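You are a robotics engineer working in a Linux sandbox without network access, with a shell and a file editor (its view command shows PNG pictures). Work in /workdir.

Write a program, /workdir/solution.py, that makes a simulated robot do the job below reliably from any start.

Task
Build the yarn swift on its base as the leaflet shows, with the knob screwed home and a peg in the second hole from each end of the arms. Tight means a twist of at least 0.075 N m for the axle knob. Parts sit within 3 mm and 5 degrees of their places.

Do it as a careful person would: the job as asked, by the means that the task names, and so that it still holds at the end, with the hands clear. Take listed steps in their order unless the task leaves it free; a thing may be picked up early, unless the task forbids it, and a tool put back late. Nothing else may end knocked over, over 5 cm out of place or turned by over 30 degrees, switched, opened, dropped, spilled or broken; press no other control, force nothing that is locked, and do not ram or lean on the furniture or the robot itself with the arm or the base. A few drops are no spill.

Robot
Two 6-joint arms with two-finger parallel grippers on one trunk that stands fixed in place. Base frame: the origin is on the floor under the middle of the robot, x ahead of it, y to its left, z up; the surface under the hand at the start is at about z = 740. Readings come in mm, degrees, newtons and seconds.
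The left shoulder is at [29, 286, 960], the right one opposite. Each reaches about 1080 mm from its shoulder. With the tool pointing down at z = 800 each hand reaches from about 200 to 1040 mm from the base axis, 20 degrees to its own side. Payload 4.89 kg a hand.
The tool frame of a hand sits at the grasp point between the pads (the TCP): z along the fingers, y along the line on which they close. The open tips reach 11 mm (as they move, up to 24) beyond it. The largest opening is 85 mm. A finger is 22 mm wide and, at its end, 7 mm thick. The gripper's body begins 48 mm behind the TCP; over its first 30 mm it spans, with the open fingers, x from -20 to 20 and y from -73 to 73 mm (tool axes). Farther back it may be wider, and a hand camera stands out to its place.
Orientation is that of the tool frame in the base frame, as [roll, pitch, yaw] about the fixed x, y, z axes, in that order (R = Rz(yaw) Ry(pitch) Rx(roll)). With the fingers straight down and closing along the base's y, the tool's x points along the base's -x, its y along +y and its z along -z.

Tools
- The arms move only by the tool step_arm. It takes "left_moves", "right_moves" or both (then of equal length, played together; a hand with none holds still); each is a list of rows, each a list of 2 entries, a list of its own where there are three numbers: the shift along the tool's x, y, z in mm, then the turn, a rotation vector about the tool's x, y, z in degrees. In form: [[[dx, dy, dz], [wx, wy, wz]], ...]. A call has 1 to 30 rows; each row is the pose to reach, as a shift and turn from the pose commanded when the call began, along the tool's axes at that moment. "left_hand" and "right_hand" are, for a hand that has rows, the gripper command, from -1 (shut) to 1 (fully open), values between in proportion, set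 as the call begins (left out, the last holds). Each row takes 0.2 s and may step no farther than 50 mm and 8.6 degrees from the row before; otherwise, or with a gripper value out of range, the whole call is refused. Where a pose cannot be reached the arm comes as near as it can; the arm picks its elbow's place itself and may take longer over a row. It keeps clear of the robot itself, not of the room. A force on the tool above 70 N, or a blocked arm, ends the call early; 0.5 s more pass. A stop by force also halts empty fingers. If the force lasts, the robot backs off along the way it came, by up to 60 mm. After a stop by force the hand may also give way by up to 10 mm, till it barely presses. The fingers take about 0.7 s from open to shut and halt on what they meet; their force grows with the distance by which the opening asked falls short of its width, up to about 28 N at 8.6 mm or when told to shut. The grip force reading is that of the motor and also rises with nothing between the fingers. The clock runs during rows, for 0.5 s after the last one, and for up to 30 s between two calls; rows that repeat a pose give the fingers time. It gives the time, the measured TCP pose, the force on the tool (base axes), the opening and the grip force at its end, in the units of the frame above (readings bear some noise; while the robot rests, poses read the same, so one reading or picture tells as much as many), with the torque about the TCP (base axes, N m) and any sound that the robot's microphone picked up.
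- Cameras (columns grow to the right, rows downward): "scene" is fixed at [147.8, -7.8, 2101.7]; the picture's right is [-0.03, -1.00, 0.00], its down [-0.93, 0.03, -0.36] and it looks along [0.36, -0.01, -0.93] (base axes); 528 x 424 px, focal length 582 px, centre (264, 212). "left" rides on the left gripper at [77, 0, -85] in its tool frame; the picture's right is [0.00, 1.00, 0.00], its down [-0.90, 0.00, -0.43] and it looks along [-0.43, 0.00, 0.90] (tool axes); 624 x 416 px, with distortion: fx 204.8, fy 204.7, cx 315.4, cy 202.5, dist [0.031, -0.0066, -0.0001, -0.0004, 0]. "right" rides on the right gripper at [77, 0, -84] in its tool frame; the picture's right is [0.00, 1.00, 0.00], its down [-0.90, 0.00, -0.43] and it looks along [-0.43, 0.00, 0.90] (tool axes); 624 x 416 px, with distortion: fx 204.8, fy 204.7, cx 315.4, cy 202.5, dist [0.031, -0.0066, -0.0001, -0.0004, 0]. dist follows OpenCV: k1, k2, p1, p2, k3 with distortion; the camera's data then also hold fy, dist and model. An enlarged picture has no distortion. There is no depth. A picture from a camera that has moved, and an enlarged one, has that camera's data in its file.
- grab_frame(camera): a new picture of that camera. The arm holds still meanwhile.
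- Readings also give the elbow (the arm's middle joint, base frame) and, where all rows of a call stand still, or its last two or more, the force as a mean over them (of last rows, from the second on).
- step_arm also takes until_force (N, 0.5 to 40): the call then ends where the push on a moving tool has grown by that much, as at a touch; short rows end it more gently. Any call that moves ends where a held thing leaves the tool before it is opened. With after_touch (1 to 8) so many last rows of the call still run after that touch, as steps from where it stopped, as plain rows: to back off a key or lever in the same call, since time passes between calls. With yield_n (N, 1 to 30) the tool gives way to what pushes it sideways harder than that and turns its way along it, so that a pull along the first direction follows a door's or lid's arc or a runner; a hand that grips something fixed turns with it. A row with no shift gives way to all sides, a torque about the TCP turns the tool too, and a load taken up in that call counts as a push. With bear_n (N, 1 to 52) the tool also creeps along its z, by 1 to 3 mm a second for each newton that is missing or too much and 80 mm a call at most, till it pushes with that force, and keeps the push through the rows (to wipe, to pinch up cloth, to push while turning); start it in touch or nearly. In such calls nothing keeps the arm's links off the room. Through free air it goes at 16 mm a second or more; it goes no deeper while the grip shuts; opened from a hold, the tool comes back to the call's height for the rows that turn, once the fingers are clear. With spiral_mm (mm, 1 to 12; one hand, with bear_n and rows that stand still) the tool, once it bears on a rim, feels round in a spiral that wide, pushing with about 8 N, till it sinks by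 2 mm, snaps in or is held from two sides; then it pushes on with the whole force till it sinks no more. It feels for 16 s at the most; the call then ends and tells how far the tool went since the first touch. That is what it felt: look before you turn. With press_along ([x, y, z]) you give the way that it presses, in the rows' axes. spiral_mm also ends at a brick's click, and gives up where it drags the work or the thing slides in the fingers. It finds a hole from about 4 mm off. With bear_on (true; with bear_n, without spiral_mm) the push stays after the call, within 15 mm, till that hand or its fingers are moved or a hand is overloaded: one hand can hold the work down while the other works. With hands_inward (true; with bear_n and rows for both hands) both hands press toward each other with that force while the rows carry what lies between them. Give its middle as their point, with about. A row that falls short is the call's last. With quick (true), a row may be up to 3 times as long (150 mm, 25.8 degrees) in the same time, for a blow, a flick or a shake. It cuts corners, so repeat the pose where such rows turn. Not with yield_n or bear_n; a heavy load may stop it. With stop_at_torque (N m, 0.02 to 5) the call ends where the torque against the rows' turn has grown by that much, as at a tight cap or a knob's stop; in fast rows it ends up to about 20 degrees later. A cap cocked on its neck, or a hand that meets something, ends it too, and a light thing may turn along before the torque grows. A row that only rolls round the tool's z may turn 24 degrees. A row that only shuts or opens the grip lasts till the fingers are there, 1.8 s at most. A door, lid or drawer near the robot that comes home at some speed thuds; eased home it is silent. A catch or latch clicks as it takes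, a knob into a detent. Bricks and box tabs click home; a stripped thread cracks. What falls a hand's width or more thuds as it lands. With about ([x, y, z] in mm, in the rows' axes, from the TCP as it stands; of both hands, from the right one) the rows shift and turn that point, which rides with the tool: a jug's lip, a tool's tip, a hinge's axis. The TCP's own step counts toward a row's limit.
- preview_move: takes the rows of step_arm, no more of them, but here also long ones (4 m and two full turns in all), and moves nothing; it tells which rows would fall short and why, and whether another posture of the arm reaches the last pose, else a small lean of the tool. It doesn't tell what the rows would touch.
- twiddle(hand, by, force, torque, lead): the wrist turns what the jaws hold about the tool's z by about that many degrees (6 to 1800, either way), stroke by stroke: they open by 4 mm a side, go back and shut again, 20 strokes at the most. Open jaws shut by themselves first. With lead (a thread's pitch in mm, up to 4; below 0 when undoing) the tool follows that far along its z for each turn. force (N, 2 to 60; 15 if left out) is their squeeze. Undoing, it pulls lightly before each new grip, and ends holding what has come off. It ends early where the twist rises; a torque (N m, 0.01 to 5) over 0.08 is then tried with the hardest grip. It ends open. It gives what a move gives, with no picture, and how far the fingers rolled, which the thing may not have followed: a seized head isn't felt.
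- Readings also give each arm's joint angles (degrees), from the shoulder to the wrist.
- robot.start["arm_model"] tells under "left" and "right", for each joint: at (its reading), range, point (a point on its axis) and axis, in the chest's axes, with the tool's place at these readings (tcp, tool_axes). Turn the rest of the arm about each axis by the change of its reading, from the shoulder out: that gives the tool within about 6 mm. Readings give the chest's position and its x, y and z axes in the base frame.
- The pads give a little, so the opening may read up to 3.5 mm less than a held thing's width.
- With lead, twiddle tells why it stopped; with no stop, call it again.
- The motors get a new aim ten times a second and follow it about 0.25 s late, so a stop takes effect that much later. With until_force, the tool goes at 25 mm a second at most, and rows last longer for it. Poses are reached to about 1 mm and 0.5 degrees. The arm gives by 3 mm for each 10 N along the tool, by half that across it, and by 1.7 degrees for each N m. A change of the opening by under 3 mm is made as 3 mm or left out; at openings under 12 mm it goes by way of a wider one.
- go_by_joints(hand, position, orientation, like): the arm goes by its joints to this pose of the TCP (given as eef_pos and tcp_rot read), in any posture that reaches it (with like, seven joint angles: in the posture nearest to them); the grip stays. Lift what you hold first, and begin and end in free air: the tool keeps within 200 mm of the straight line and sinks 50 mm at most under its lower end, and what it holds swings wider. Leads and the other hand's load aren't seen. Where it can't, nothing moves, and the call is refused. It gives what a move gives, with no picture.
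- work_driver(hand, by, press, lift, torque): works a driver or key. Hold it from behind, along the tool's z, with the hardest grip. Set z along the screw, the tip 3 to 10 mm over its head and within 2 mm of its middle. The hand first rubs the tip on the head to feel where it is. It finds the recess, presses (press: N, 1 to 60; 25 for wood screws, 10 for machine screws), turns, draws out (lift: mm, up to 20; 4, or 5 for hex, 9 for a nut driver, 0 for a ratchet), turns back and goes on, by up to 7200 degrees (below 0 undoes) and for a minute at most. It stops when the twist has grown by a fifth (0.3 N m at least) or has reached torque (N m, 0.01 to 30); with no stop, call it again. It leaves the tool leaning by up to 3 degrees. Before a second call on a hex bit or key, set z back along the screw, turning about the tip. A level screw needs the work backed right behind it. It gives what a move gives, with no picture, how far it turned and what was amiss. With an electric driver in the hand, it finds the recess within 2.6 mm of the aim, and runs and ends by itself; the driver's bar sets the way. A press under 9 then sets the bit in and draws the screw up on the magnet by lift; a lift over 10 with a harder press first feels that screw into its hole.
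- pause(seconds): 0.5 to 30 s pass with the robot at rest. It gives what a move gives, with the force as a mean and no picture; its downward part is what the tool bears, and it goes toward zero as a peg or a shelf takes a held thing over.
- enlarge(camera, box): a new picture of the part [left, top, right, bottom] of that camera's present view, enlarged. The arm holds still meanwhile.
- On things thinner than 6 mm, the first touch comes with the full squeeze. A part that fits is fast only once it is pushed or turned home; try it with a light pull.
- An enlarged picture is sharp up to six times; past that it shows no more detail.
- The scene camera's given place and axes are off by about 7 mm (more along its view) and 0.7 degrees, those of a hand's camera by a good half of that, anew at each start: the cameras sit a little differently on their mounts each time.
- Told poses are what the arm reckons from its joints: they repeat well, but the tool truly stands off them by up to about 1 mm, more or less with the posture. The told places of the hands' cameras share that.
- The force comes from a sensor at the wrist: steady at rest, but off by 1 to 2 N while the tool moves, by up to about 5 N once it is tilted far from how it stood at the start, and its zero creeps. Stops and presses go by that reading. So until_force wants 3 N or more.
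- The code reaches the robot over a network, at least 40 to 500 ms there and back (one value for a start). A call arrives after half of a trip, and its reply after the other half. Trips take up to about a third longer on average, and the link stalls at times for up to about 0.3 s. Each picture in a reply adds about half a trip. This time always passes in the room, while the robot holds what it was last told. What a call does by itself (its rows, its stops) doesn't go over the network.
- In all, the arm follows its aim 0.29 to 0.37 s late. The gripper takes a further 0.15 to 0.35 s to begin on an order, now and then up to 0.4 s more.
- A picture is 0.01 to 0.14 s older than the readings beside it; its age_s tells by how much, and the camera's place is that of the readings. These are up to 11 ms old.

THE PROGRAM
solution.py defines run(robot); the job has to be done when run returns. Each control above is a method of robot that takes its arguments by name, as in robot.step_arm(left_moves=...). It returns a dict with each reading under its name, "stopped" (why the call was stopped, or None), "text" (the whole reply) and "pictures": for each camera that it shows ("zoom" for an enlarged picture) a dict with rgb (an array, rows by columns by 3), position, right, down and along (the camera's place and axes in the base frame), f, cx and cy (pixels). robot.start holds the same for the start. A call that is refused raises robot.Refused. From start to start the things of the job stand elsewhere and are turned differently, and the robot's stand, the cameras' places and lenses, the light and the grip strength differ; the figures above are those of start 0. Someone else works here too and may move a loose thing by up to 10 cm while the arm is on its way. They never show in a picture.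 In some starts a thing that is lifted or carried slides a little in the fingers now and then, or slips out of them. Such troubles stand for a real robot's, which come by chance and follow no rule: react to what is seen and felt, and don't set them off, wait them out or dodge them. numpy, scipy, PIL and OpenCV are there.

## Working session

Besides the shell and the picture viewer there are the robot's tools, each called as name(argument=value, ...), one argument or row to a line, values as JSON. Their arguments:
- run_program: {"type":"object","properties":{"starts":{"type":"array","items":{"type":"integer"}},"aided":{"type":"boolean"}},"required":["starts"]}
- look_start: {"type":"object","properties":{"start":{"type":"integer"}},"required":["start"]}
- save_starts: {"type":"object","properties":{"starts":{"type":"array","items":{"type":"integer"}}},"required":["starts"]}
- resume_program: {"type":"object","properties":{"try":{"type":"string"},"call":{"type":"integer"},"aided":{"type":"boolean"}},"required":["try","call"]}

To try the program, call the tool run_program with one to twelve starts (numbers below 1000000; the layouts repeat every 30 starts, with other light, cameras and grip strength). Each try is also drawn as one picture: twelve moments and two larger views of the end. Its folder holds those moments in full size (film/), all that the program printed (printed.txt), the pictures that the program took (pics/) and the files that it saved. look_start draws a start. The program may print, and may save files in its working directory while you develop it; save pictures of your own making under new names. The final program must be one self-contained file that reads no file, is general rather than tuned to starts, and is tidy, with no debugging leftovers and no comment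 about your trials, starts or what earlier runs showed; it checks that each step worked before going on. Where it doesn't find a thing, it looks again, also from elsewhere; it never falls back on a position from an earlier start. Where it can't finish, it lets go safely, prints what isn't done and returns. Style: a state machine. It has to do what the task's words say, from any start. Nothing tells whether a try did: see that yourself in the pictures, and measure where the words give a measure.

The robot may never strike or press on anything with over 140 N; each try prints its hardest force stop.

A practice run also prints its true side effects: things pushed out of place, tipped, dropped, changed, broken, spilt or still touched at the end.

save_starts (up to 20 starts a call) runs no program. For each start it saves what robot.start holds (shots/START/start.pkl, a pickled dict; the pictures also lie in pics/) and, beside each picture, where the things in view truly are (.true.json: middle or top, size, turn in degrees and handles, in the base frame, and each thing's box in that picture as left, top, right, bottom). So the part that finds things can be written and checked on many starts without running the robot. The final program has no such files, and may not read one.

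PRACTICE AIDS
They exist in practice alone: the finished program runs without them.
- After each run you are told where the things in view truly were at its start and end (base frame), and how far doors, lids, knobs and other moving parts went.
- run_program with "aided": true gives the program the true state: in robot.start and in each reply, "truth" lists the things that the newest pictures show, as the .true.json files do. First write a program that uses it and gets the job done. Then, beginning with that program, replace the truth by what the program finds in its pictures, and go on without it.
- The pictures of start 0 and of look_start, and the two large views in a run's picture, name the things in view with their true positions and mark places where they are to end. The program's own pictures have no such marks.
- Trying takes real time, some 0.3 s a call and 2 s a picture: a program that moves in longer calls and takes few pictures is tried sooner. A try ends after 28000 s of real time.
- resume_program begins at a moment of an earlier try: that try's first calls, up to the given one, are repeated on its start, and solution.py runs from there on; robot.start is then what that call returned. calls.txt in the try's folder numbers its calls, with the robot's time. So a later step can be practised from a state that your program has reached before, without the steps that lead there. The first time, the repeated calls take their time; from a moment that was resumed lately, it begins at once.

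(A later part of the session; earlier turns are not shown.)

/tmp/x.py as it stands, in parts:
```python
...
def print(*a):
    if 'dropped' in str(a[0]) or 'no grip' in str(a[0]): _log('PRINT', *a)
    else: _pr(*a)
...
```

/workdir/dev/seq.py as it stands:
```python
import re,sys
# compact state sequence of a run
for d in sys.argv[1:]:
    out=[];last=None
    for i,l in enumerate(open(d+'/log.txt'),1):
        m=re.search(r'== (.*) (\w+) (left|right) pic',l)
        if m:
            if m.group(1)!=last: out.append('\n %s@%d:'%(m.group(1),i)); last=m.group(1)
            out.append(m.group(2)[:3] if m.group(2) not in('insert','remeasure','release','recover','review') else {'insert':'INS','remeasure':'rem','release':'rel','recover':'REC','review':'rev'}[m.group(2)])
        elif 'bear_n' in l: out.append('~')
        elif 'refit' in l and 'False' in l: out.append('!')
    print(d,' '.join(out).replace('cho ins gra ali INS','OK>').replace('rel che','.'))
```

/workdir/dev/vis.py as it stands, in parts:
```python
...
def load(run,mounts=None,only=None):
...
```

```bash
cd /workdir; grep -n "knob" /tmp/mock/log_3_1.txt | head -12 | cut -c1-220; grep -l '"axle knob"' shots/3/pics/*.true.json | head -1 | xargs python -c "
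import json,sys
d=json.load(open(sys.argv[1]))
for t in (d if isinstance(d,list) else d['things']): print(t['name'],t['centre'],t['yaw'],t.get('tilt'))"; python dev/seq.py runs/017_start3 | cut -c1-200 | head -8
```

```text
4:[32 43s]   stock foot [643. 202. 761.] y-18.0 ax[0. 0.]; arm [659. 319. 758.] y1.0 ax[0. 0.]; arm [658. 382. 758.] y1.0 ax[ 0. -0.]v; hub [ 481. -328.  765.] y-83.0 ax[0. 0.]; knob [ 475. -465.  752.] y-19.0 ax[0. 0.];
74:[139 172s] == knob choose left pic 51
75:[140 177s] == knob inspect right pic 51
76:[144 181s]   refit knob True s0.75 n200 [0.75, 0.75, 0.75, 0.75, 0.75, 0.75, 0.75, 0.75, 0.75, 0.75] [ 475. -465.  752.] y-19.0 ax[0. 0.] d [0. 0. 0.] 
77:[144 181s] == knob choose right pic 53
78:[144 181s] PRINT knob: no grip takes the part to its place
79:[144 181s] == knob recover right pic 53
80:[148 185s] == knob remeasure right pic 53
87:[152 190s] == knob choose right pic 55
88:[152 190s] == knob inspect right pic 55
89:[156 195s]   refit knob True s0.75 n200 [0.75, 0.75, 0.75, 0.75, 0.75, 0.75, 0.75, 0.75, 0.75, 0.75] [ 475. -465.  752.] y-19.0 ax[0. 0.] d [0. 0. 0.] 
90:[156 195s] == knob choose right pic 57
cross foot [643.0, 202.0, 761.0] -18.0 10
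swift hub [481.0, -328.0, 765.0] -83.0 0
swift arm [659.0, 319.0, 758.0] 1.0 0
swift arm [658.0, 382.0, 758.0] 1.0 180
skein peg [723.0, -293.0, 807.0] -93.0 0
yarn rest [567.0, -340.0, 755.0] -108.0 0
skein peg [720.0, -339.0, 807.0] -93.0 0
yarn rest [576.0, -417.0, 755.0] 85.0 0
skein peg [718.0, -385.0, 807.0] -93.0 0
yarn rest [659.0, -278.0, 755.0] 132.0 0
skein peg [715.0, -430.0, 807.0] -93.0 0
yarn rest [645.0, -358.0, 755.0] -99.0 0
axle knob [475.0, -465.0, 752.0] -19.0 19
fittings board [604.0, -355.0, 754.0] -93.0 0
swift base [652.0, -50.0, 786.0] -90.0 0
arm board [659.0, 314.0, 746.0] -89.0 0
runs/017_start3 
 cross foot@1: sur OK> . 
 hub@23: cho ins gra ! ins ! sea OK> ~ . 
 lower arm@53: OK> ~ . 
 upper arm@73: OK> ~ . 
 knob@94: OK> ~ scr . 
 peg 1@118: rem cho sea cho ins ! sea cho ins ! sea cho ins ! sea cho ins ! sea cho ins ! sea cho ins ! sea cho ins ! sea cho ins ! sea cho ins ! sea cho ins ! sea cho ins ! sea cho ins ! sea cho ins 
```

run_program(
  starts=[31,33,35,38,39,42,43,44,46,47,48,49],
  aided=true,
)

```text
start 31: the program ran to its end; ended at 974 s after 434 calls; force stops 0; side effects: none; picture: runs/020_start31/film.png
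truly, at the start (base frame, mm): cross foot middle [676.0, 167.0, 760.0], turned -171.0 degrees; swift hub middle [535.0, -372.0, 765.0], turned -154.0 degrees; swift arm middle [652.0, 225.0, 758.0], turned 5.0 degrees; swift arm middle [646.0, 288.0, 758.0], turned 5.0 degrees; skein peg middle [723.0, -273.0, 807.0], turned -75.0 degrees; yarn rest middle [593.0, -339.0, 755.0], turned -75.0 degrees; skein peg middle [735.0, -317.0, 807.0], turned -75.0 degrees; yarn rest middle [606.0, -445.0, 755.0], turned -89.0 degrees; skein peg middle [748.0, -362.0, 807.0], turned -75.0 degrees; yarn rest middle [641.0, -303.0, 755.0], turned -153.0 degrees; skein peg middle [760.0, -406.0, 807.0], turned -75.0 degrees; yarn rest middle [684.0, -378.0, 755.0], turned 21.0 degrees; axle knob middle [546.0, -440.0, 758.0], turned -75.0 degrees; arm board middle [652.0, 220.0, 746.0], turned -85.0 degrees; fittings board middle [631.0, -370.0, 754.0], turned -75.0 degrees; swift base middle [652.0, -50.0, 786.0], turned -90.0 degrees
truly, at the end (base frame, mm): cross foot middle [652.0, -50.0, 752.0], turned 169.0 degrees; swift hub middle [652.0, -50.0, 781.0], turned -118.0 degrees; swift arm middle [652.0, -50.0, 809.0], turned -55.0 degrees; swift arm middle [651.0, -50.0, 809.0], turned 34.0 degrees; skein peg middle [727.0, -156.0, 858.0], turned -67.0 degrees; yarn rest middle [759.0, 23.0, 826.0], turned -69.0 degrees; skein peg middle [759.0, 23.0, 858.0], turned -44.0 degrees; yarn rest middle [727.0, -156.0, 826.0], turned -115.0 degrees; skein peg middle [577.0, 56.0, 858.0], turned -21.0 degrees; yarn rest middle [577.0, 55.0, 826.0], turned 165.0 degrees; skein peg middle [544.0, -122.0, 858.0], turned -47.0 degrees; yarn rest middle [544.0, -122.0, 826.0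], turned 54.0 degrees; axle knob middle [652.0, -50.0, 830.0], turned -34.0 degrees; fittings board middle [631.0, -370.0, 754.0], turned -75.0 degrees
peg 1: the base is not seen
The yarn swift is built.

start 33: the program ran to its end; ended at 944 s after 429 calls; force stops 0; side effects: none; picture: runs/020_start33/film.png
truly, at the start (base frame, mm): cross foot middle [643.0, 202.0, 761.0], turned -18.0 degrees; swift hub middle [481.0, -328.0, 765.0], turned -83.0 degrees; swift arm middle [659.0, 319.0, 758.0], turned 1.0 degrees; swift arm middle [658.0, 382.0, 758.0], turned 1.0 degrees; skein peg middle [723.0, -293.0, 807.0], turned -93.0 degrees; yarn rest middle [567.0, -340.0, 755.0], turned -108.0 degrees; skein peg middle [720.0, -339.0, 807.0], turned -93.0 degrees; yarn rest middle [576.0, -417.0, 755.0], turned 85.0 degrees; skein peg middle [718.0, -385.0, 807.0], turned -93.0 degrees; yarn rest middle [659.0, -278.0, 755.0], turned 132.0 degrees; skein peg middle [715.0, -430.0, 807.0], turned -93.0 degrees; yarn rest middle [645.0, -358.0, 755.0], turned -99.0 degrees; axle knob middle [475.0, -465.0, 752.0], turned -19.0 degrees; arm board middle [659.0, 314.0, 746.0], turned -89.0 degrees; fittings board middle [604.0, -355.0, 754.0], turned -93.0 degrees; swift base middle [652.0, -50.0, 786.0], turned -90.0 degrees
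truly, at the end (base frame, mm): cross foot middle [652.0, -49.0, 752.0], turned -7.0 degrees; swift hub middle [652.0, -49.0, 781.0], turned -58.0 degrees; swift arm middle [653.0, -50.0, 809.0], turned -51.0 degrees; swift arm middle [653.0, -50.0, 809.0], turned 38.0 degrees; skein peg middle [551.0, -130.0, 858.0], turned -86.0 degrees; yarn rest middle [755.0, 31.0, 826.0], turned -85.0 degrees; skein peg middle [571.0, 52.0, 858.0], turned -63.0 degrees; yarn rest middle [734.0, -151.0, 826.0], turned 53.0 degrees; skein peg middle [734.0, -151.0, 858.0], turned -85.0 degrees; yarn rest middle [550.0, -129.0, 826.0], turned 62.0 degrees; skein peg middle [755.0, 31.0, 858.0], turned -63.0 degrees; yarn rest middle [571.0, 52.0, 826.0], turned -132.0 degrees; axle knob middle [653.0, -49.0, 830.0], turned 13.0 degrees; fittings board middle [604.0, -355.0, 754.0], turned -93.0 degrees; arm board middle [659.0, 314.0, 746.0], turned -89.0 degrees
The yarn swift is built.

start 35: the program ran to its end; ended at 982 s after 411 calls; force stops 0; side effects: none; picture: runs/020_start35/film.png
truly, at the start (base frame, mm): cross foot middle [661.0, 308.0, 760.0], turned -4.0 degrees; swift hub middle [556.0, -326.0, 765.0], turned -15.0 degrees; swift arm middle [706.0, 372.0, 758.0], turned -4.0 degrees; swift arm middle [710.0, 434.0, 758.0], turned -4.0 degrees; skein peg middle [773.0, -237.0, 807.0], turned -81.0 degrees; yarn rest middle [637.0, -289.0, 755.0], turned -81.0 degrees; skein peg middle [781.0, -283.0, 807.0], turned -81.0 degrees; yarn rest middle [661.0, -403.0, 755.0], turned 160.0 degrees; skein peg middle [788.0, -328.0, 807.0], turned -81.0 degrees; yarn rest middle [704.0, -278.0, 755.0], turned -81.0 degrees; skein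 peg middle [795.0, -374.0, 807.0], turned -81.0 degrees; yarn rest middle [732.0, -374.0, 755.0], turned -131.0 degrees; axle knob middle [579.0, -384.0, 758.0], turned -81.0 degrees; fittings board middle [671.0, -324.0, 754.0], turned -81.0 degrees; arm board middle [705.0, 367.0, 746.0], turned -94.0 degrees; swift base middle [702.0, 0.0, 786.0], turned -90.0 degrees
truly, at the end (base frame, mm): cross foot middle [702.0, 1.0, 752.0], turned 0.0 degrees; swift hub middle [702.0, 1.0, 781.0], turned 30.0 degrees; swift arm middle [702.0, 1.0, 809.0], turned -45.0 degrees; swift arm middle [703.0, 1.0, 809.0], turned 45.0 degrees; skein peg middle [794.0, -91.0, 858.0], turned -55.0 degrees; yarn rest middle [794.0, 92.0, 826.0], turned -27.0 degrees; skein peg middle [794.0, 93.0, 858.0], turned -11.0 degrees; yarn rest middle [794.0, -91.0, 826.0], turned 164.0 degrees; skein peg middle [611.0, -91.0, 858.0], turned -61.0 degrees; yarn rest middle [611.0, 93.0, 826.0], turned -125.0 degrees; skein peg middle [611.0, 93.0, 858.0], turned -57.0 degrees; yarn rest middle [611.0, -91.0, 826.0], turned -69.0 degrees; axle knob middle [702.0, 1.0, 830.0], turned -42.0 degrees
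The yarn swift is built.

start 38: the program ran to its end; ended at 951 s after 474 calls; force stops 0; side effects: none; picture: runs/020_start38/film.png
truly, at the start (base frame, mm): cross foot middle [613.0, 277.0, 760.0], turned 6.0 degrees; swift hub middle [532.0, -220.0, 765.0], turned -90.0 degrees; swift arm middle [645.0, 348.0, 758.0], turned 6.0 degrees; swift arm middle [638.0, 411.0, 758.0], turned 6.0 degrees; skein peg middle [747.0, -201.0, 807.0], turned -90.0 degrees; yarn rest middle [604.0, -230.0, 755.0], turned -90.0 degrees; skein peg middle [747.0, -247.0, 807.0], turned -90.0 degrees; yarn rest middle [587.0, -306.0, 755.0], turned -90.0 degrees; skein peg middle [747.0, -293.0, 807.0], turned -90.0 degrees; yarn rest middle [672.0, -230.0, 755.0], turned -90.0 degrees; skein peg middle [747.0, -339.0, 807.0], turned -90.0 degrees; yarn rest middle [526.0, -297.0, 755.0], turned 9.0 degrees; axle knob middle [564.0, -360.0, 758.0], turned -103.0 degrees; arm board middle [646.0, 343.0, 746.0], turned -84.0 degrees; fittings board middle [632.0, -270.0, 754.0], turned -90.0 degrees; swift base middle [652.0, 50.0, 786.0], turned -90.0 degrees
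truly, at the end (base frame, mm): cross foot middle [653.0, 51.0, 752.0], turned -9.0 degrees; swift hub middle [653.0, 51.0, 781.0], turned -82.0 degrees; swift arm middle [654.0, 51.0, 809.0], turned -53.0 degrees; swift arm middle [654.0, 51.0, 809.0], turned 36.0 degrees; skein peg middle [549.0, -26.0, 858.0], turned -88.0 degrees; yarn rest middle [759.0, 127.0, 826.0], turned -75.0 degrees; skein peg middle [759.0, 127.0, 858.0], turned -58.0 degrees; yarn rest middle [732.0, -52.0, 826.0], turned -138.0 degrees; skein peg middle [732.0, -52.0, 858.0], turned -64.0 degrees; yarn rest middle [549.0, -26.0, 826.0], turned -69.0 degrees; skein peg middle [575.0, 154.0, 858.0], turned -19.0 degrees; yarn rest middle [575.0, 153.0, 826.0], turned -28.0 degrees; axle knob middle [653.0, 51.0, 830.0], turned -110.0 degrees; arm board middle [646.0, 343.0, 746.0], turned -84.0 degrees
peg 1: the base is not seen
peg 1: the base is not seen
peg 1: the base is not seen
peg 1: the base is not seen
peg 1: the base is not seen
peg 1: the base is not seen
peg 1: the base is not seen
peg 1: the base is not seen
peg 1: the base is not seen
peg 1: the base is not seen
peg 1: the base is not seen
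The yarn swift is built.

start 39: the program ran to its end; ended at 939 s after 401 calls; force stops 0; side effects: none; picture: runs/020_start39/film.png
truly, at the start (base frame, mm): cross foot middle [628.0, 333.0, 760.0], turned 2.0 degrees; swift hub middle [508.0, -262.0, 765.0], turned 76.0 degrees; swift arm middle [666.0, 401.0, 758.0], turned 2.0 degrees; swift arm middle [664.0, 464.0, 758.0], turned 2.0 degrees; skein peg middle [720.0, -202.0, 807.0], turned -88.0 degrees; yarn rest middle [578.0, -237.0, 755.0], turned -88.0 degrees; skein peg middle [722.0, -248.0, 807.0], turned -88.0 degrees; yarn rest middle [562.0, -347.0, 755.0], turned -96.0 degrees; skein peg middle [724.0, -294.0, 807.0], turned -88.0 degrees; yarn rest middle [648.0, -210.0, 755.0], turned -8.0 degrees; skein peg middle [726.0, -340.0, 807.0], turned -88.0 degrees; yarn rest middle [642.0, -337.0, 755.0], turned 31.0 degrees; axle knob middle [486.0, -333.0, 758.0], turned 132.0 degrees; arm board middle [666.0, 396.0, 746.0], turned -88.0 degrees; fittings board middle [608.0, -276.0, 754.0], turned -88.0 degrees; swift base middle [652.0, 50.0, 786.0], turned -90.0 degrees
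truly, at the end (base frame, mm): cross foot middle [653.0, 50.0, 752.0], turned 0.0 degrees; swift hub middle [652.0, 50.0, 781.0], turned 103.0 degrees; swift arm middle [652.0, 50.0, 809.0], turned -45.0 degrees; swift arm middle [653.0, 50.0, 809.0], turned 45.0 degrees; skein peg middle [561.0, -43.0, 858.0], turned -76.0 degrees; yarn rest middle [745.0, -41.0, 826.0], turned -144.0 degrees; skein peg middle [560.0, 141.0, 858.0], turned -47.0 degrees; yarn rest middle [744.0, 142.0, 826.0], turned -44.0 degrees; skein peg middle [745.0, -42.0, 858.0], turned -56.0 degrees; yarn rest middle [561.0, 141.0, 826.0], turned -27.0 degrees; skein peg middle [744.0, 142.0, 858.0], turned -62.0 degrees; yarn rest middle [562.0, -43.0, 826.0], turned 68.0 degrees; axle knob middle [653.0, 49.0, 830.0], turned 177.0 degrees; arm board middle [666.0, 396.0, 746.0], turned -88.0 degrees
The yarn swift is built.

start 42: the program ran to its end; ended at 1055 s after 450 calls; force stops 0; side effects: none; picture: runs/020_start42/film.png
truly, at the start (base frame, mm): cross foot middle [695.0, 187.0, 760.0], turned 5.0 degrees; swift hub middle [563.0, -343.0, 765.0], turned -94.0 degrees; swift arm middle [728.0, 258.0, 758.0], turned 5.0 degrees; swift arm middle [723.0, 320.0, 758.0], turned 5.0 degrees; skein peg middle [779.0, -340.0, 807.0], turned -94.0 degrees; yarn rest middle [643.0, -377.0, 755.0], turned -80.0 degrees; skein peg middle [775.0, -386.0, 807.0], turned -94.0 degrees; yarn rest middle [578.0, -409.0, 755.0], turned -9.0 degrees; skein peg middle [772.0, -432.0, 807.0], turned -94.0 degrees; yarn rest middle [711.0, -369.0, 755.0], turned -161.0 degrees; skein peg middle [768.0, -478.0, 807.0], turned -94.0 degrees; yarn rest middle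 [698.0, -475.0, 755.0], turned 170.0 degrees; axle knob middle [570.0, -466.0, 758.0], turned 48.0 degrees; swift base middle [702.0, -100.0, 786.0], turned -90.0 degrees; arm board middle [729.0, 253.0, 746.0], turned -85.0 degrees; fittings board middle [659.0, -400.0, 754.0], turned -94.0 degrees
truly, at the end (base frame, mm): cross foot middle [701.0, -100.0, 752.0], turned -10.0 degrees; swift hub middle [701.0, -100.0, 781.0], turned -62.0 degrees; swift arm middle [701.0, -100.0, 809.0], turned -55.0 degrees; swift arm middle [701.0, -100.0, 809.0], turned 35.0 degrees; skein peg middle [627.0, 7.0, 858.0], turned -87.0 degrees; yarn rest middle [776.0, -207.0, 826.0], turned -111.0 degrees; skein peg middle [594.0, -174.0, 858.0], turned -66.0 degrees; yarn rest middle [808.0, -26.0, 826.0], turned -73.0 degrees; skein peg middle [776.0, -207.0, 858.0], turned -44.0 degrees; yarn rest middle [595.0, -174.0, 826.0], turned -115.0 degrees; skein peg middle [808.0, -26.0, 858.0], turned -43.0 degrees; yarn rest middle [626.0, 7.0, 826.0], turned -137.0 degrees; axle knob middle [701.0, -100.0, 830.0], turned 123.0 degrees; fittings board middle [659.0, -401.0, 754.0], turned -94.0 degrees
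peg 1: the base is not seen
peg 1: the base is not seen
peg 1: the base is not seen
The yarn swift is built.

start 43: the program ran to its end; ended at 1164 s after 455 calls; force stops 0; side effects: none; picture: runs/020_start43/film.png
truly, at the start (base frame, mm): cross foot middle [780.0, 333.0, 762.0], turned -6.0 degrees; swift hub middle [664.0, -234.0, 765.0], turned 79.0 degrees; swift arm middle [805.0, 438.0, 758.0], turned 5.0 degrees; swift arm middle [799.0, 500.0, 758.0], turned 5.0 degrees; skein peg middle [878.0, -144.0, 807.0], turned -86.0 degrees; yarn rest middle [707.0, -160.0, 755.0], turned -172.0 degrees; skein peg middle [881.0, -190.0, 807.0], turned -86.0 degrees; yarn rest middle [742.0, -262.0, 755.0], turned -86.0 degrees; skein peg middle [884.0, -236.0, 807.0], turned -86.0 degrees; yarn rest middle [805.0, -178.0, 755.0], turned -86.0 degrees; skein peg middle [887.0, -282.0, 807.0], turned -86.0 degrees; yarn rest middle [807.0, -246.0, 755.0], turned 85.0 degrees; axle knob middle [658.0, -309.0, 758.0], turned -176.0 degrees; arm board middle [805.0, 433.0, 746.0], turned -85.0 degrees; fittings board middle [768.0, -221.0, 754.0], turned -86.0 degrees; swift base middle [802.0, 100.0, 786.0], turned -90.0 degrees
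truly, at the end (base frame, mm): cross foot middle [802.0, 100.0, 752.0], turned -12.0 degrees; swift hub middle [801.0, 100.0, 781.0], turned 91.0 degrees; swift arm middle [802.0, 100.0, 809.0], turned -57.0 degrees; swift arm middle [802.0, 100.0, 809.0], turned 33.0 degrees; skein peg middle [911.0, 171.0, 858.0], turned -70.0 degrees; yarn rest middle [911.0, 171.0, 826.0], turned -128.0 degrees; skein peg middle [693.0, 30.0, 858.0], turned -85.0 degrees; yarn rest middle [731.0, 209.0, 826.0], turned -67.0 degrees; skein peg middle [873.0, -8.0, 858.0], turned -38.0 degrees; yarn rest middle [693.0, 30.0, 826.0], turned -72.0 degrees; skein peg middle [731.0, 209.0, 858.0], turned 0.0 degrees; yarn rest middle [872.0, -8.0, 826.0], turned 90.0 degrees; axle knob middle [802.0, 100.0, 830.0], turned -54.0 degrees
cross foot: the left hand was stopped: stopped in row 8 (left hand): the held thing left the tool; the commanded pose is now the measured one
yarn rest 4: no grip takes the part to its place
The yarn swift is built.

start 44: the program ran to its end; ended at 1059 s after 419 calls; force stops 0; side effects: none; picture: runs/020_start44/film.png
truly, at the start (base frame, mm): cross foot middle [798.0, 173.0, 762.0], turned 168.0 degrees; swift hub middle [676.0, -389.0, 765.0], turned -39.0 degrees; swift arm middle [794.0, 269.0, 758.0], turned 1.0 degrees; swift arm middle [793.0, 332.0, 758.0], turned 1.0 degrees; skein peg middle [892.0, -331.0, 807.0], turned -83.0 degrees; yarn rest middle [753.0, -376.0, 755.0], turned -83.0 degrees; skein peg middle [897.0, -377.0, 807.0], turned -83.0 degrees; yarn rest middle [762.0, -456.0, 755.0], turned -83.0 degrees; skein peg middle [902.0, -422.0, 807.0], turned -83.0 degrees; yarn rest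 middle [827.0, -328.0, 755.0], turned 99.0 degrees; skein peg middle [907.0, -468.0, 807.0], turned -83.0 degrees; yarn rest middle [829.0, -448.0, 755.0], turned -83.0 degrees; axle knob middle [684.0, -454.0, 758.0], turned 13.0 degrees; arm board middle [794.0, 264.0, 746.0], turned -89.0 degrees; fittings board middle [785.0, -413.0, 754.0], turned -83.0 degrees; swift base middle [802.0, -100.0, 786.0], turned -90.0 degrees
truly, at the end (base frame, mm): cross foot middle [803.0, -100.0, 752.0], turned -180.0 degrees; swift hub middle [803.0, -100.0, 781.0], turned -9.0 degrees; swift arm middle [803.0, -99.0, 809.0], turned -45.0 degrees; swift arm middle [803.0, -100.0, 809.0], turned 45.0 degrees; skein peg middle [895.0, -8.0, 858.0], turned -82.0 degrees; yarn rest middle [896.0, -8.0, 826.0], turned -8.0 degrees; skein peg middle [712.0, -7.0, 858.0], turned -57.0 degrees; yarn rest middle [894.0, -191.0, 826.0], turned -110.0 degrees; skein peg middle [894.0, -192.0, 858.0], turned -58.0 degrees; yarn rest middle [710.0, -191.0, 826.0], turned -109.0 degrees; skein peg middle [710.0, -191.0, 858.0], turned -57.0 degrees; yarn rest middle [712.0, -7.0, 826.0], turned -68.0 degrees; axle knob middle [803.0, -100.0, 830.0], turned 46.0 degrees
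The yarn swift is built.

start 46: the program ran to its end; ended at 981 s after 438 calls; force stops 0; side effects: none; picture: runs/020_start46/film.png
truly, at the start (base frame, mm): cross foot middle [772.0, 226.0, 762.0], turned -161.0 degrees; swift hub middle [621.0, -264.0, 765.0], turned -90.0 degrees; swift arm middle [747.0, 321.0, 758.0], turned 3.0 degrees; swift arm middle [743.0, 384.0, 758.0], turned 3.0 degrees; skein peg middle [837.0, -246.0, 807.0], turned -90.0 degrees; yarn rest middle [688.0, -253.0, 755.0], turned 88.0 degrees; skein peg middle [836.0, -292.0, 807.0], turned -90.0 degrees; yarn rest middle [693.0, -354.0, 755.0], turned -90.0 degrees; skein peg middle [836.0, -338.0, 807.0], turned -90.0 degrees; yarn rest middle [760.0, -247.0, 755.0], turned 10.0 degrees; skein peg middle [835.0, -384.0, 807.0], turned -90.0 degrees; yarn rest middle [765.0, -377.0, 755.0], turned -15.0 degrees; axle knob middle [621.0, -359.0, 758.0], turned -90.0 degrees; arm board middle [747.0, 316.0, 746.0], turned -87.0 degrees; fittings board middle [721.0, -314.0, 754.0], turned -90.0 degrees; swift base middle [752.0, 0.0, 786.0], turned -90.0 degrees
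truly, at the end (base frame, mm): cross foot middle [753.0, -1.0, 752.0], turned 162.0 degrees; swift hub middle [753.0, -1.0, 781.0], turned -79.0 degrees; swift arm middle [753.0, -1.0, 809.0], turned -62.0 degrees; swift arm middle [753.0, -1.0, 809.0], turned 27.0 degrees; skein peg middle [814.0, -116.0, 858.0], turned -119.0 degrees; yarn rest middle [693.0, 115.0, 826.0], turned 31.0 degrees; skein peg middle [638.0, -60.0, 858.0], turned -74.0 degrees; yarn rest middle [869.0, 59.0, 826.0], turned -81.0 degrees; skein peg middle [693.0, 115.0, 858.0], turned -69.0 degrees; yarn rest middle [814.0, -115.0, 826.0], turned 150.0 degrees; skein peg middle [869.0, 58.0, 858.0], turned -8.0 degrees; yarn rest middle [638.0, -60.0, 826.0], turned 12.0 degrees; axle knob middle [753.0, -1.0, 830.0], turned -50.0 degrees
knob: the right hand was stopped: stopped in row 7 (right hand): the held thing left the tool; the commanded pose is now the measured one
peg 1: the base is not seen
The yarn swift is built.

start 47: the program ran to its end; ended at 1139 s after 532 calls; force stops 0; side effects: none; picture: runs/020_start47/film.png
truly, at the start (base frame, mm): cross foot middle [722.0, 135.0, 760.0], turned 2.0 degrees; swift hub middle [616.0, -370.0, 765.0], turned -104.0 degrees; swift arm middle [760.0, 203.0, 758.0], turned 2.0 degrees; swift arm middle [758.0, 266.0, 758.0], turned 2.0 degrees; skein peg middle [846.0, -337.0, 807.0], turned -87.0 degrees; yarn rest middle [692.0, -427.0, 755.0], turned 86.0 degrees; skein peg middle [849.0, -383.0, 807.0], turned -87.0 degrees; yarn rest middle [692.0, -493.0, 755.0], turned 75.0 degrees; skein peg middle [851.0, -429.0, 807.0], turned -87.0 degrees; yarn rest middle [774.0, -347.0, 755.0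], turned -70.0 degrees; skein peg middle [854.0, -475.0, 807.0], turned -87.0 degrees; yarn rest middle [683.0, -342.0, 755.0], turned -9.0 degrees; axle knob middle [638.0, -463.0, 758.0], turned -87.0 degrees; arm board middle [760.0, 198.0, 746.0], turned -88.0 degrees; swift base middle [752.0, -100.0, 786.0], turned -90.0 degrees; fittings board middle [735.0, -412.0, 754.0], turned -87.0 degrees
truly, at the end (base frame, mm): cross foot middle [753.0, -100.0, 752.0], turned -8.0 degrees; swift hub middle [754.0, -99.0, 781.0], turned -81.0 degrees; swift arm middle [755.0, -100.0, 809.0], turned -52.0 degrees; swift arm middle [755.0, -100.0, 809.0], turned -143.0 degrees; skein peg middle [858.0, -21.0, 858.0], turned -42.0 degrees; yarn rest middle [858.0, -22.0, 826.0], turned 80.0 degrees; skein peg middle [836.0, -202.0, 858.0], turned -63.0 degrees; yarn rest middle [674.0, 3.0, 826.0], turned 54.0 degrees; skein peg middle [674.0, 3.0, 858.0], turned -40.0 degrees; yarn rest middle [651.0, -178.0, 826.0], turned 8.0 degrees; skein peg middle [652.0, -178.0, 858.0], turned -87.0 degrees; yarn rest middle [836.0, -202.0, 826.0], turned -44.0 degrees; axle knob middle [754.0, -100.0, 830.0], turned -64.0 degrees
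peg 1: the base is not seen
yarn rest 1: the part catches 9 mm over its seat
yarn rest 3: the right hand was stopped: stopped in row 4 (right hand): the held thing left the tool; the commanded pose is now the measured one
The yarn swift is built.

start 48: the program ran to its end; ended at 967 s after 400 calls; force stops 0; side effects: none; picture: runs/020_start48/film.png
truly, at the start (base frame, mm): cross foot middle [652.0, 290.0, 760.0], turned -2.0 degrees; swift hub middle [582.0, -338.0, 765.0], turned -90.0 degrees; swift arm middle [694.0, 356.0, 758.0], turned -2.0 degrees; swift arm middle [696.0, 419.0, 758.0], turned -2.0 degrees; skein peg middle [798.0, -247.0, 807.0], turned -90.0 degrees; yarn rest middle [604.0, -279.0, 755.0], turned 89.0 degrees; skein peg middle [798.0, -293.0, 807.0], turned -90.0 degrees; yarn rest middle [655.0, -357.0, 755.0], turned -90.0 degrees; skein peg middle [798.0, -339.0, 807.0], turned -90.0 degrees; yarn rest middle [723.0, -276.0, 755.0], turned -90.0 degrees; skein peg middle [798.0, -385.0, 807.0], turned -90.0 degrees; yarn rest middle [723.0, -356.0, 755.0], turned -90.0 degrees; axle knob middle [591.0, -434.0, 752.0], turned 37.0 degrees; fittings board middle [683.0, -317.0, 754.0], turned -90.0 degrees; swift base middle [702.0, 0.0, 786.0], turned -90.0 degrees; arm board middle [694.0, 351.0, 746.0], turned -92.0 degrees
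truly, at the end (base frame, mm): cross foot middle [701.0, 0.0, 752.0], turned -14.0 degrees; swift hub middle [701.0, 0.0, 781.0], turned -99.0 degrees; swift arm middle [701.0, 0.0, 809.0], turned -58.0 degrees; swift arm middle [701.0, 0.0, 809.0], turned 32.0 degrees; skein peg middle [631.0, 110.0, 858.0], turned -68.0 degrees; yarn rest middle [811.0, 69.0, 826.0], turned 103.0 degrees; skein peg middle [591.0, -68.0, 858.0], turned -69.0 degrees; yarn rest middle [631.0, 110.0, 826.0], turned -139.0 degrees; skein peg middle [771.0, -109.0, 858.0], turned -50.0 degrees; yarn rest middle [592.0, -68.0, 826.0], turned -56.0 degrees; skein peg middle [812.0, 69.0, 858.0], turned -67.0 degrees; yarn rest middle [772.0, -109.0, 826.0], turned -140.0 degrees; axle knob middle [702.0, 0.0, 830.0], turned 140.0 degrees
peg 1: the base is not seen
The yarn swift is built.

start 49: the program ran to its end; ended at 882 s after 415 calls; force stops 0; side effects: none; picture: runs/020_start49/film.png
truly, at the start (base frame, mm): cross foot middle [559.0, 224.0, 760.0], turned 5.0 degrees; swift hub middle [471.0, -356.0, 765.0], turned -80.0 degrees; swift arm middle [593.0, 294.0, 758.0], turned 5.0 degrees; swift arm middle [587.0, 357.0, 758.0], turned 5.0 degrees; skein peg middle [679.0, -301.0, 807.0], turned -80.0 degrees; yarn rest middle [544.0, -354.0, 755.0], turned -80.0 degrees; skein peg middle [687.0, -346.0, 807.0], turned -80.0 degrees; yarn rest middle [557.0, -433.0, 755.0], turned -80.0 degrees; skein peg middle [695.0, -391.0, 807.0], turned -80.0 degrees; yarn rest middle [610.0, -342.0, 755.0], turned -80.0 degrees; skein peg middle [703.0, -437.0, 807.0], turned -80.0 degrees; yarn rest middle [624.0, -421.0, 755.0], turned -80.0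 degrees; axle knob middle [470.0, -484.0, 758.0], turned 149.0 degrees; fittings board middle [578.0, -388.0, 754.0], turned -80.0 degrees; swift base middle [602.0, -50.0, 786.0], turned -90.0 degrees; arm board middle [593.0, 289.0, 746.0], turned -85.0 degrees
truly, at the end (base frame, mm): cross foot middle [602.0, -49.0, 752.0], turned -6.0 degrees; swift hub middle [602.0, -49.0, 781.0], turned -56.0 degrees; swift arm middle [602.0, -50.0, 809.0], turned -50.0 degrees; swift arm middle [603.0, -50.0, 809.0], turned 40.0 degrees; skein peg middle [702.0, 34.0, 858.0], turned -18.0 degrees; yarn rest middle [702.0, 33.0, 826.0], turned -131.0 degrees; skein peg middle [518.0, 49.0, 858.0], turned -39.0 degrees; yarn rest middle [687.0, -149.0, 826.0], turned -112.0 degrees; skein peg middle [686.0, -149.0, 858.0], turned -39.0 degrees; yarn rest middle [504.0, -133.0, 826.0], turned -44.0 degrees; skein peg middle [504.0, -134.0, 858.0], turned -39.0 degrees; yarn rest middle [518.0, 49.0, 826.0], turned -165.0 degrees; axle knob middle [603.0, -50.0, 830.0], turned -157.0 degrees; fittings board middle [578.0, -388.0, 754.0], turned -80.0 degrees; arm board middle [593.0, 289.0, 746.0], turned -85.0 degrees
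The yarn swift is built.
```

```bash
cd /workdir; for r in 31 35 39 44 46 48; do echo == $r; grep -h twiddle runs/020_start$r/log.txt | cut -c1-520; done; python dev/seq.py runs/020_start38 runs/020_start43 runs/020_start47 | cut -c1-250 | grep -v "OK> \. $"
```

```text
== 31
[169 392s]   . twiddle {'hand': 'right', 'by': 1080, 'force': 15, 'torque': 0.12, 'lead': 1.25} [652.6, -50.2, 854.0] F [0.7, -0.8, -0.2] T [0.12, 0.12, 0.0] op 47.7  ['fingers rolled: 1050.0', 'strokes: 7']
[170 459s]   . twiddle {'hand': 'right', 'by': 1080, 'force': 15, 'torque': 0.12, 'lead': 1.25} [652.5, -50.0, 852.9] F [0.1, -0.8, -0.3] T [0.11, 0.04, 0.02] op 47.7  ['fingers rolled: 900.0', 'strokes: 6']
[171 496s]   . twiddle {'hand': 'right', 'by': 1080, 'force': 15, 'torque': 0.12, 'lead': 1.25} [652.5, -50.1, 852.4] F [-0.1, -0.5, -0.6] T [0.06, 0.01, 0.02] op 47.7 the twist at the wrist rose to the torque asked for ['fingers rolled: 201.0', 'strokes: 4']
== 35
[174 423s]   . twiddle {'hand': 'right', 'by': 1080, 'force': 15, 'torque': 0.12, 'lead': 1.25} [702.0, 1.1, 854.3] F [0.2, -0.3, -0.2] T [0.05, 0.05, 0.02] op 48.0  ['fingers rolled: 1050.0', 'strokes: 7']
[175 490s]   . twiddle {'hand': 'right', 'by': 1080, 'force': 15, 'torque': 0.12, 'lead': 1.25} [701.4, 1.1, 851.4] F [0.4, -0.1, -0.2] T [0.02, 0.08, 0.02] op 48.0  ['fingers rolled: 900.0', 'strokes: 6']
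[176 527s]   . twiddle {'hand': 'right', 'by': 1080, 'force': 15, 'torque': 0.12, 'lead': 1.25} [701.8, 0.8, 851.1] F [0.2, -0.4, -0.3] T [0.06, 0.06, 0.01] op 47.6 the twist at the wrist rose to the torque asked for ['fingers rolled: 205.0', 'strokes: 4']
== 39
[166 394s]   . twiddle {'hand': 'right', 'by': 1080, 'force': 15, 'torque': 0.12, 'lead': 1.25} [653.0, 49.5, 853.0] F [0.1, -0.1, 0.4] T [0.0, -0.01, 0.02] op 48.0  ['fingers rolled: 1050.0', 'strokes: 7']
[167 461s]   . twiddle {'hand': 'right', 'by': 1080, 'force': 15, 'torque': 0.12, 'lead': 1.25} [654.1, 49.6, 851.2] F [0.2, 0.8, 0.3] T [-0.14, 0.02, 0.02] op 48.0  ['fingers rolled: 900.0', 'strokes: 6']
[168 496s]   . twiddle {'hand': 'right', 'by': 1080, 'force': 15, 'torque': 0.12, 'lead': 1.25} [653.7, 49.8, 851.2] F [0.8, 1.1, 0.5] T [-0.16, 0.09, 0.02] op 48.0 the twist at the wrist rose to the torque asked for ['fingers rolled: 202.0', 'strokes: 4']
== 44
[166 434s]   . twiddle {'hand': 'right', 'by': 1080, 'force': 15, 'torque': 0.12, 'lead': 1.25} [803.4, -99.5, 853.6] F [-0.1, 0.3, 0.5] T [-0.04, -0.03, -0.02] op 48.5  ['fingers rolled: 1050.0', 'strokes: 7']
[167 499s]   . twiddle {'hand': 'right', 'by': 1080, 'force': 15, 'torque': 0.12, 'lead': 1.25} [802.3, -99.6, 852.1] F [0.4, 0.4, 0.2] T [-0.05, 0.04, -0.01] op 48.5  ['fingers rolled: 900.0', 'strokes: 6']
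[168 536s]   . twiddle {'hand': 'right', 'by': 1080, 'force': 15, 'torque': 0.12, 'lead': 1.25} [802.2, -99.8, 851.9] F [0.7, 0.3, 0.1] T [-0.03, 0.06, 0.0] op 48.7 the twist at the wrist rose to the torque asked for ['fingers rolled: 202.0', 'strokes: 4']
== 46
[188 427s]   . twiddle {'hand': 'right', 'by': 1080, 'force': 15, 'torque': 0.12, 'lead': 1.25} [753.2, -0.9, 853.6] F [0.3, 1.2, 0.1] T [-0.17, 0.06, 0.01] op 47.6  ['fingers rolled: 1070.0', 'strokes: 7']
[189 493s]   . twiddle {'hand': 'right', 'by': 1080, 'force': 15, 'torque': 0.12, 'lead': 1.25} [752.9, -1.0, 851.3] F [0.3, 0.8, 0.5] T [-0.11, 0.05, 0.02] op 47.3  ['fingers rolled: 910.0', 'strokes: 6']
[190 529s]   . twiddle {'hand': 'right', 'by': 1080, 'force': 15, 'torque': 0.12, 'lead': 1.25} [752.4, -1.0, 851.0] F [0.2, 0.9, -0.3] T [-0.13, 0.04, 0.03] op 47.6 the twist at the wrist rose to the torque asked for ['fingers rolled: 198.0', 'strokes: 4']
== 48
[163 406s]   . twiddle {'hand': 'right', 'by': 1080, 'force': 15, 'torque': 0.12, 'lead': 1.25} [701.5, -0.2, 854.5] F [0.3, -0.3, 0.4] T [0.04, 0.07, 0.02] op 47.6  ['fingers rolled: 1040.0', 'strokes: 7']
[164 473s]   . twiddle {'hand': 'right', 'by': 1080, 'force': 15, 'torque': 0.12, 'lead': 1.25} [701.8, 0.3, 852.4] F [-0.2, 0.0, 0.4] T [0.01, -0.01, 0.01] op 47.6  ['fingers rolled: 900.0', 'strokes: 6']
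[165 510s]   . twiddle {'hand': 'right', 'by': 1080, 'force': 15, 'torque': 0.12, 'lead': 1.25} [701.6, 0.4, 852.0] F [-0.6, -0.3, 0.0] T [0.06, -0.08, 0.02] op 47.6 the twist at the wrist rose to the torque asked for ['fingers rolled: 204.0', 'strokes: 4']
runs/020_start38 
 upper arm@56: OK> ~ . 
 knob@76: OK> scr . 
 last look@284: cho rem rev tur rem rev
runs/020_start43 
 hub@37: OK> ~ . 
 knob@91: cho ins gra set OK> scr . 
 last look@279: cho rem rev
runs/020_start47 
 upper arm@67: OK> ~ ~ . 
 knob@89: OK> scr . 
 yarn rest 1@189: cho ins gra ali set OK> ~ ~ ~ REC ali INS . 
 last look@380: cho rem rev tur rem rev tur rem rev tur rem rev
```

```bash
cd /workdir; for r in 31 38 42 46 48; do echo == $r; grep -h -A5 "peg 1 remeasure" runs/020_start$r/log.txt | grep -E "refit base|remeasure" | cut -c1-220 | head -7; done
```

```text
== 31
[178 504s] == peg 1 remeasure right pic 60
[182 509s]   refit base False s0.33 n360 [0.17, 0.19, 0.33, 0.33] [ 726.41 -125.02  750.68] y126.3 ax[-0. -0.] d [ 74.77 -75.44  -0.48] T[ 74.4 -75.   -1.3] y-101.0 t0
[183 512s] == peg 1 remeasure right pic 62
[187 515s]   refit base True s0.71 n220 [0.16, 0.71, 0.13, 0.36] [651.7  -49.7  751.43] y79.0 ax[-0. -0.] d [ 0.06 -0.12  0.28] T[-0.3  0.3 -0.6] y-101.0 t0
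[187 515s]   refit base True s0.70 n230  [651.69 -49.68 751.52] y79.0 ax[-0. -0.] d [-0.01  0.02  0.09] T[-0.3  0.3 -0.5] y-101.0 t0
== 38
[177 470s] == peg 1 remeasure right pic 60
[181 474s]   refit base False s0.26 n230 [0.26, 0.16, 0.23, 0.22] [649.39  51.21 751.35] y86.2 ax[-0. -0.] d [-3.6   0.19  0.19] T[-3.6  0.2 -0.6] y-98.0 t0
[182 476s] == peg 1 remeasure right pic 62
[186 480s]   refit base False s0.26 n229 [0.26, 0.12, 0.19, 0.14] [648.46  51.12 751.74] y86.9 ax[-0. -0.] d [-4.54  0.1   0.57] T[-4.5  0.1 -0.3] y-98.0 t0
[187 483s] == peg 1 remeasure right pic 64
[191 486s]   refit base False s0.39 n229 [0.39, 0.17, 0.28, 0.33] [649.1   51.09 751.52] y84.5 ax[-0. -0.] d [-3.89  0.08  0.35] T[-3.9  0.1 -0.5] y-98.0 t0
[192 489s] == peg 1 remeasure right pic 66
== 42
[177 526s] == peg 1 remeasure right pic 60
[181 531s]   refit base False s0.30 n212 [0.18, 0.3, 0.16, 0.29] [714.26 -89.75 751.92] y125.6 ax[-0.  0.] d [11.78 11.09 -0.79] T[13.3 10.3 -0.1] y-100.0 t0
[182 535s] == peg 1 remeasure right pic 62
[186 539s]   refit base False s0.29 n226 [0.19, 0.29, 0.28, 0.19] [ 719.5  -106.11  751.58] y128.6 ax[-0.1 -0. ] d [17.02 -5.27 -1.13] T[18.5 -6.1 -0.4] y-100.0 t0
[187 542s] == peg 1 remeasure right pic 64
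[191 546s]   refit base False s0.30 n224 [0.19, 0.3, 0.15, 0.27] [710.81 -84.91 751.61] y125.6 ax[-0.  0.] d [ 8.32 15.93 -1.1 ] T[ 9.8 15.1 -0.4] y-100.0 t0
[192 550s] == peg 1 remeasure right pic 66
== 46
[197 538s] == peg 1 remeasure right pic 67
[201 542s]   refit base False s0.36 n254 [0.13, 0.27, 0.29, 0.36] [774.06  -7.01 751.55] y119.5 ax[-0.1 -0. ] d [21.98 -6.29  0.19] T[21.1 -6.  -0.5] y-108.0 t0
[202 545s] == peg 1 remeasure right pic 69
[206 549s]   refit base True s0.67 n206 [0.13, 0.32, 0.67, 0.36] [753.24  -1.01 750.89] y71.9 ax[-0.  0.] d [ 1.15 -0.29 -0.47] T[ 0.2 -0.  -1.1] y-108.0 t0
[206 549s]   refit base True s0.74 n229  [753.34  -1.06 750.73] y71.9 ax[-0. -0.] d [ 0.1  -0.05 -0.16] T[ 0.3 -0.1 -1.3] y-108.0 t0
== 48
[172 520s] == peg 1 remeasure right pic 60
[176 525s]   refit base False s0.34 n337 [0.19, 0.14, 0.18, 0.34] [757.48 -54.02 750.86] y124.0 ax[-0.  -0.1] d [ 55.76 -54.01  -0.44] T[ 56.5 -54.   -1.1] y-103.0 t0
[177 528s] == peg 1 remeasure right pic 62
[181 532s]   refit base True s0.69 n217 [0.17, 0.36, 0.31, 0.69] [701.51   0.3  751.35] y77.1 ax[-0. -0.] d [-0.21  0.31  0.05] T[ 0.5  0.3 -0.6] y-103.0 t0
[181 532s]   refit base True s0.71 n232  [701.54   0.27 751.3 ] y77.1 ax[-0. -0.] d [ 0.03 -0.03 -0.06] T[ 0.5  0.3 -0.7] y-103.0 t0
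```

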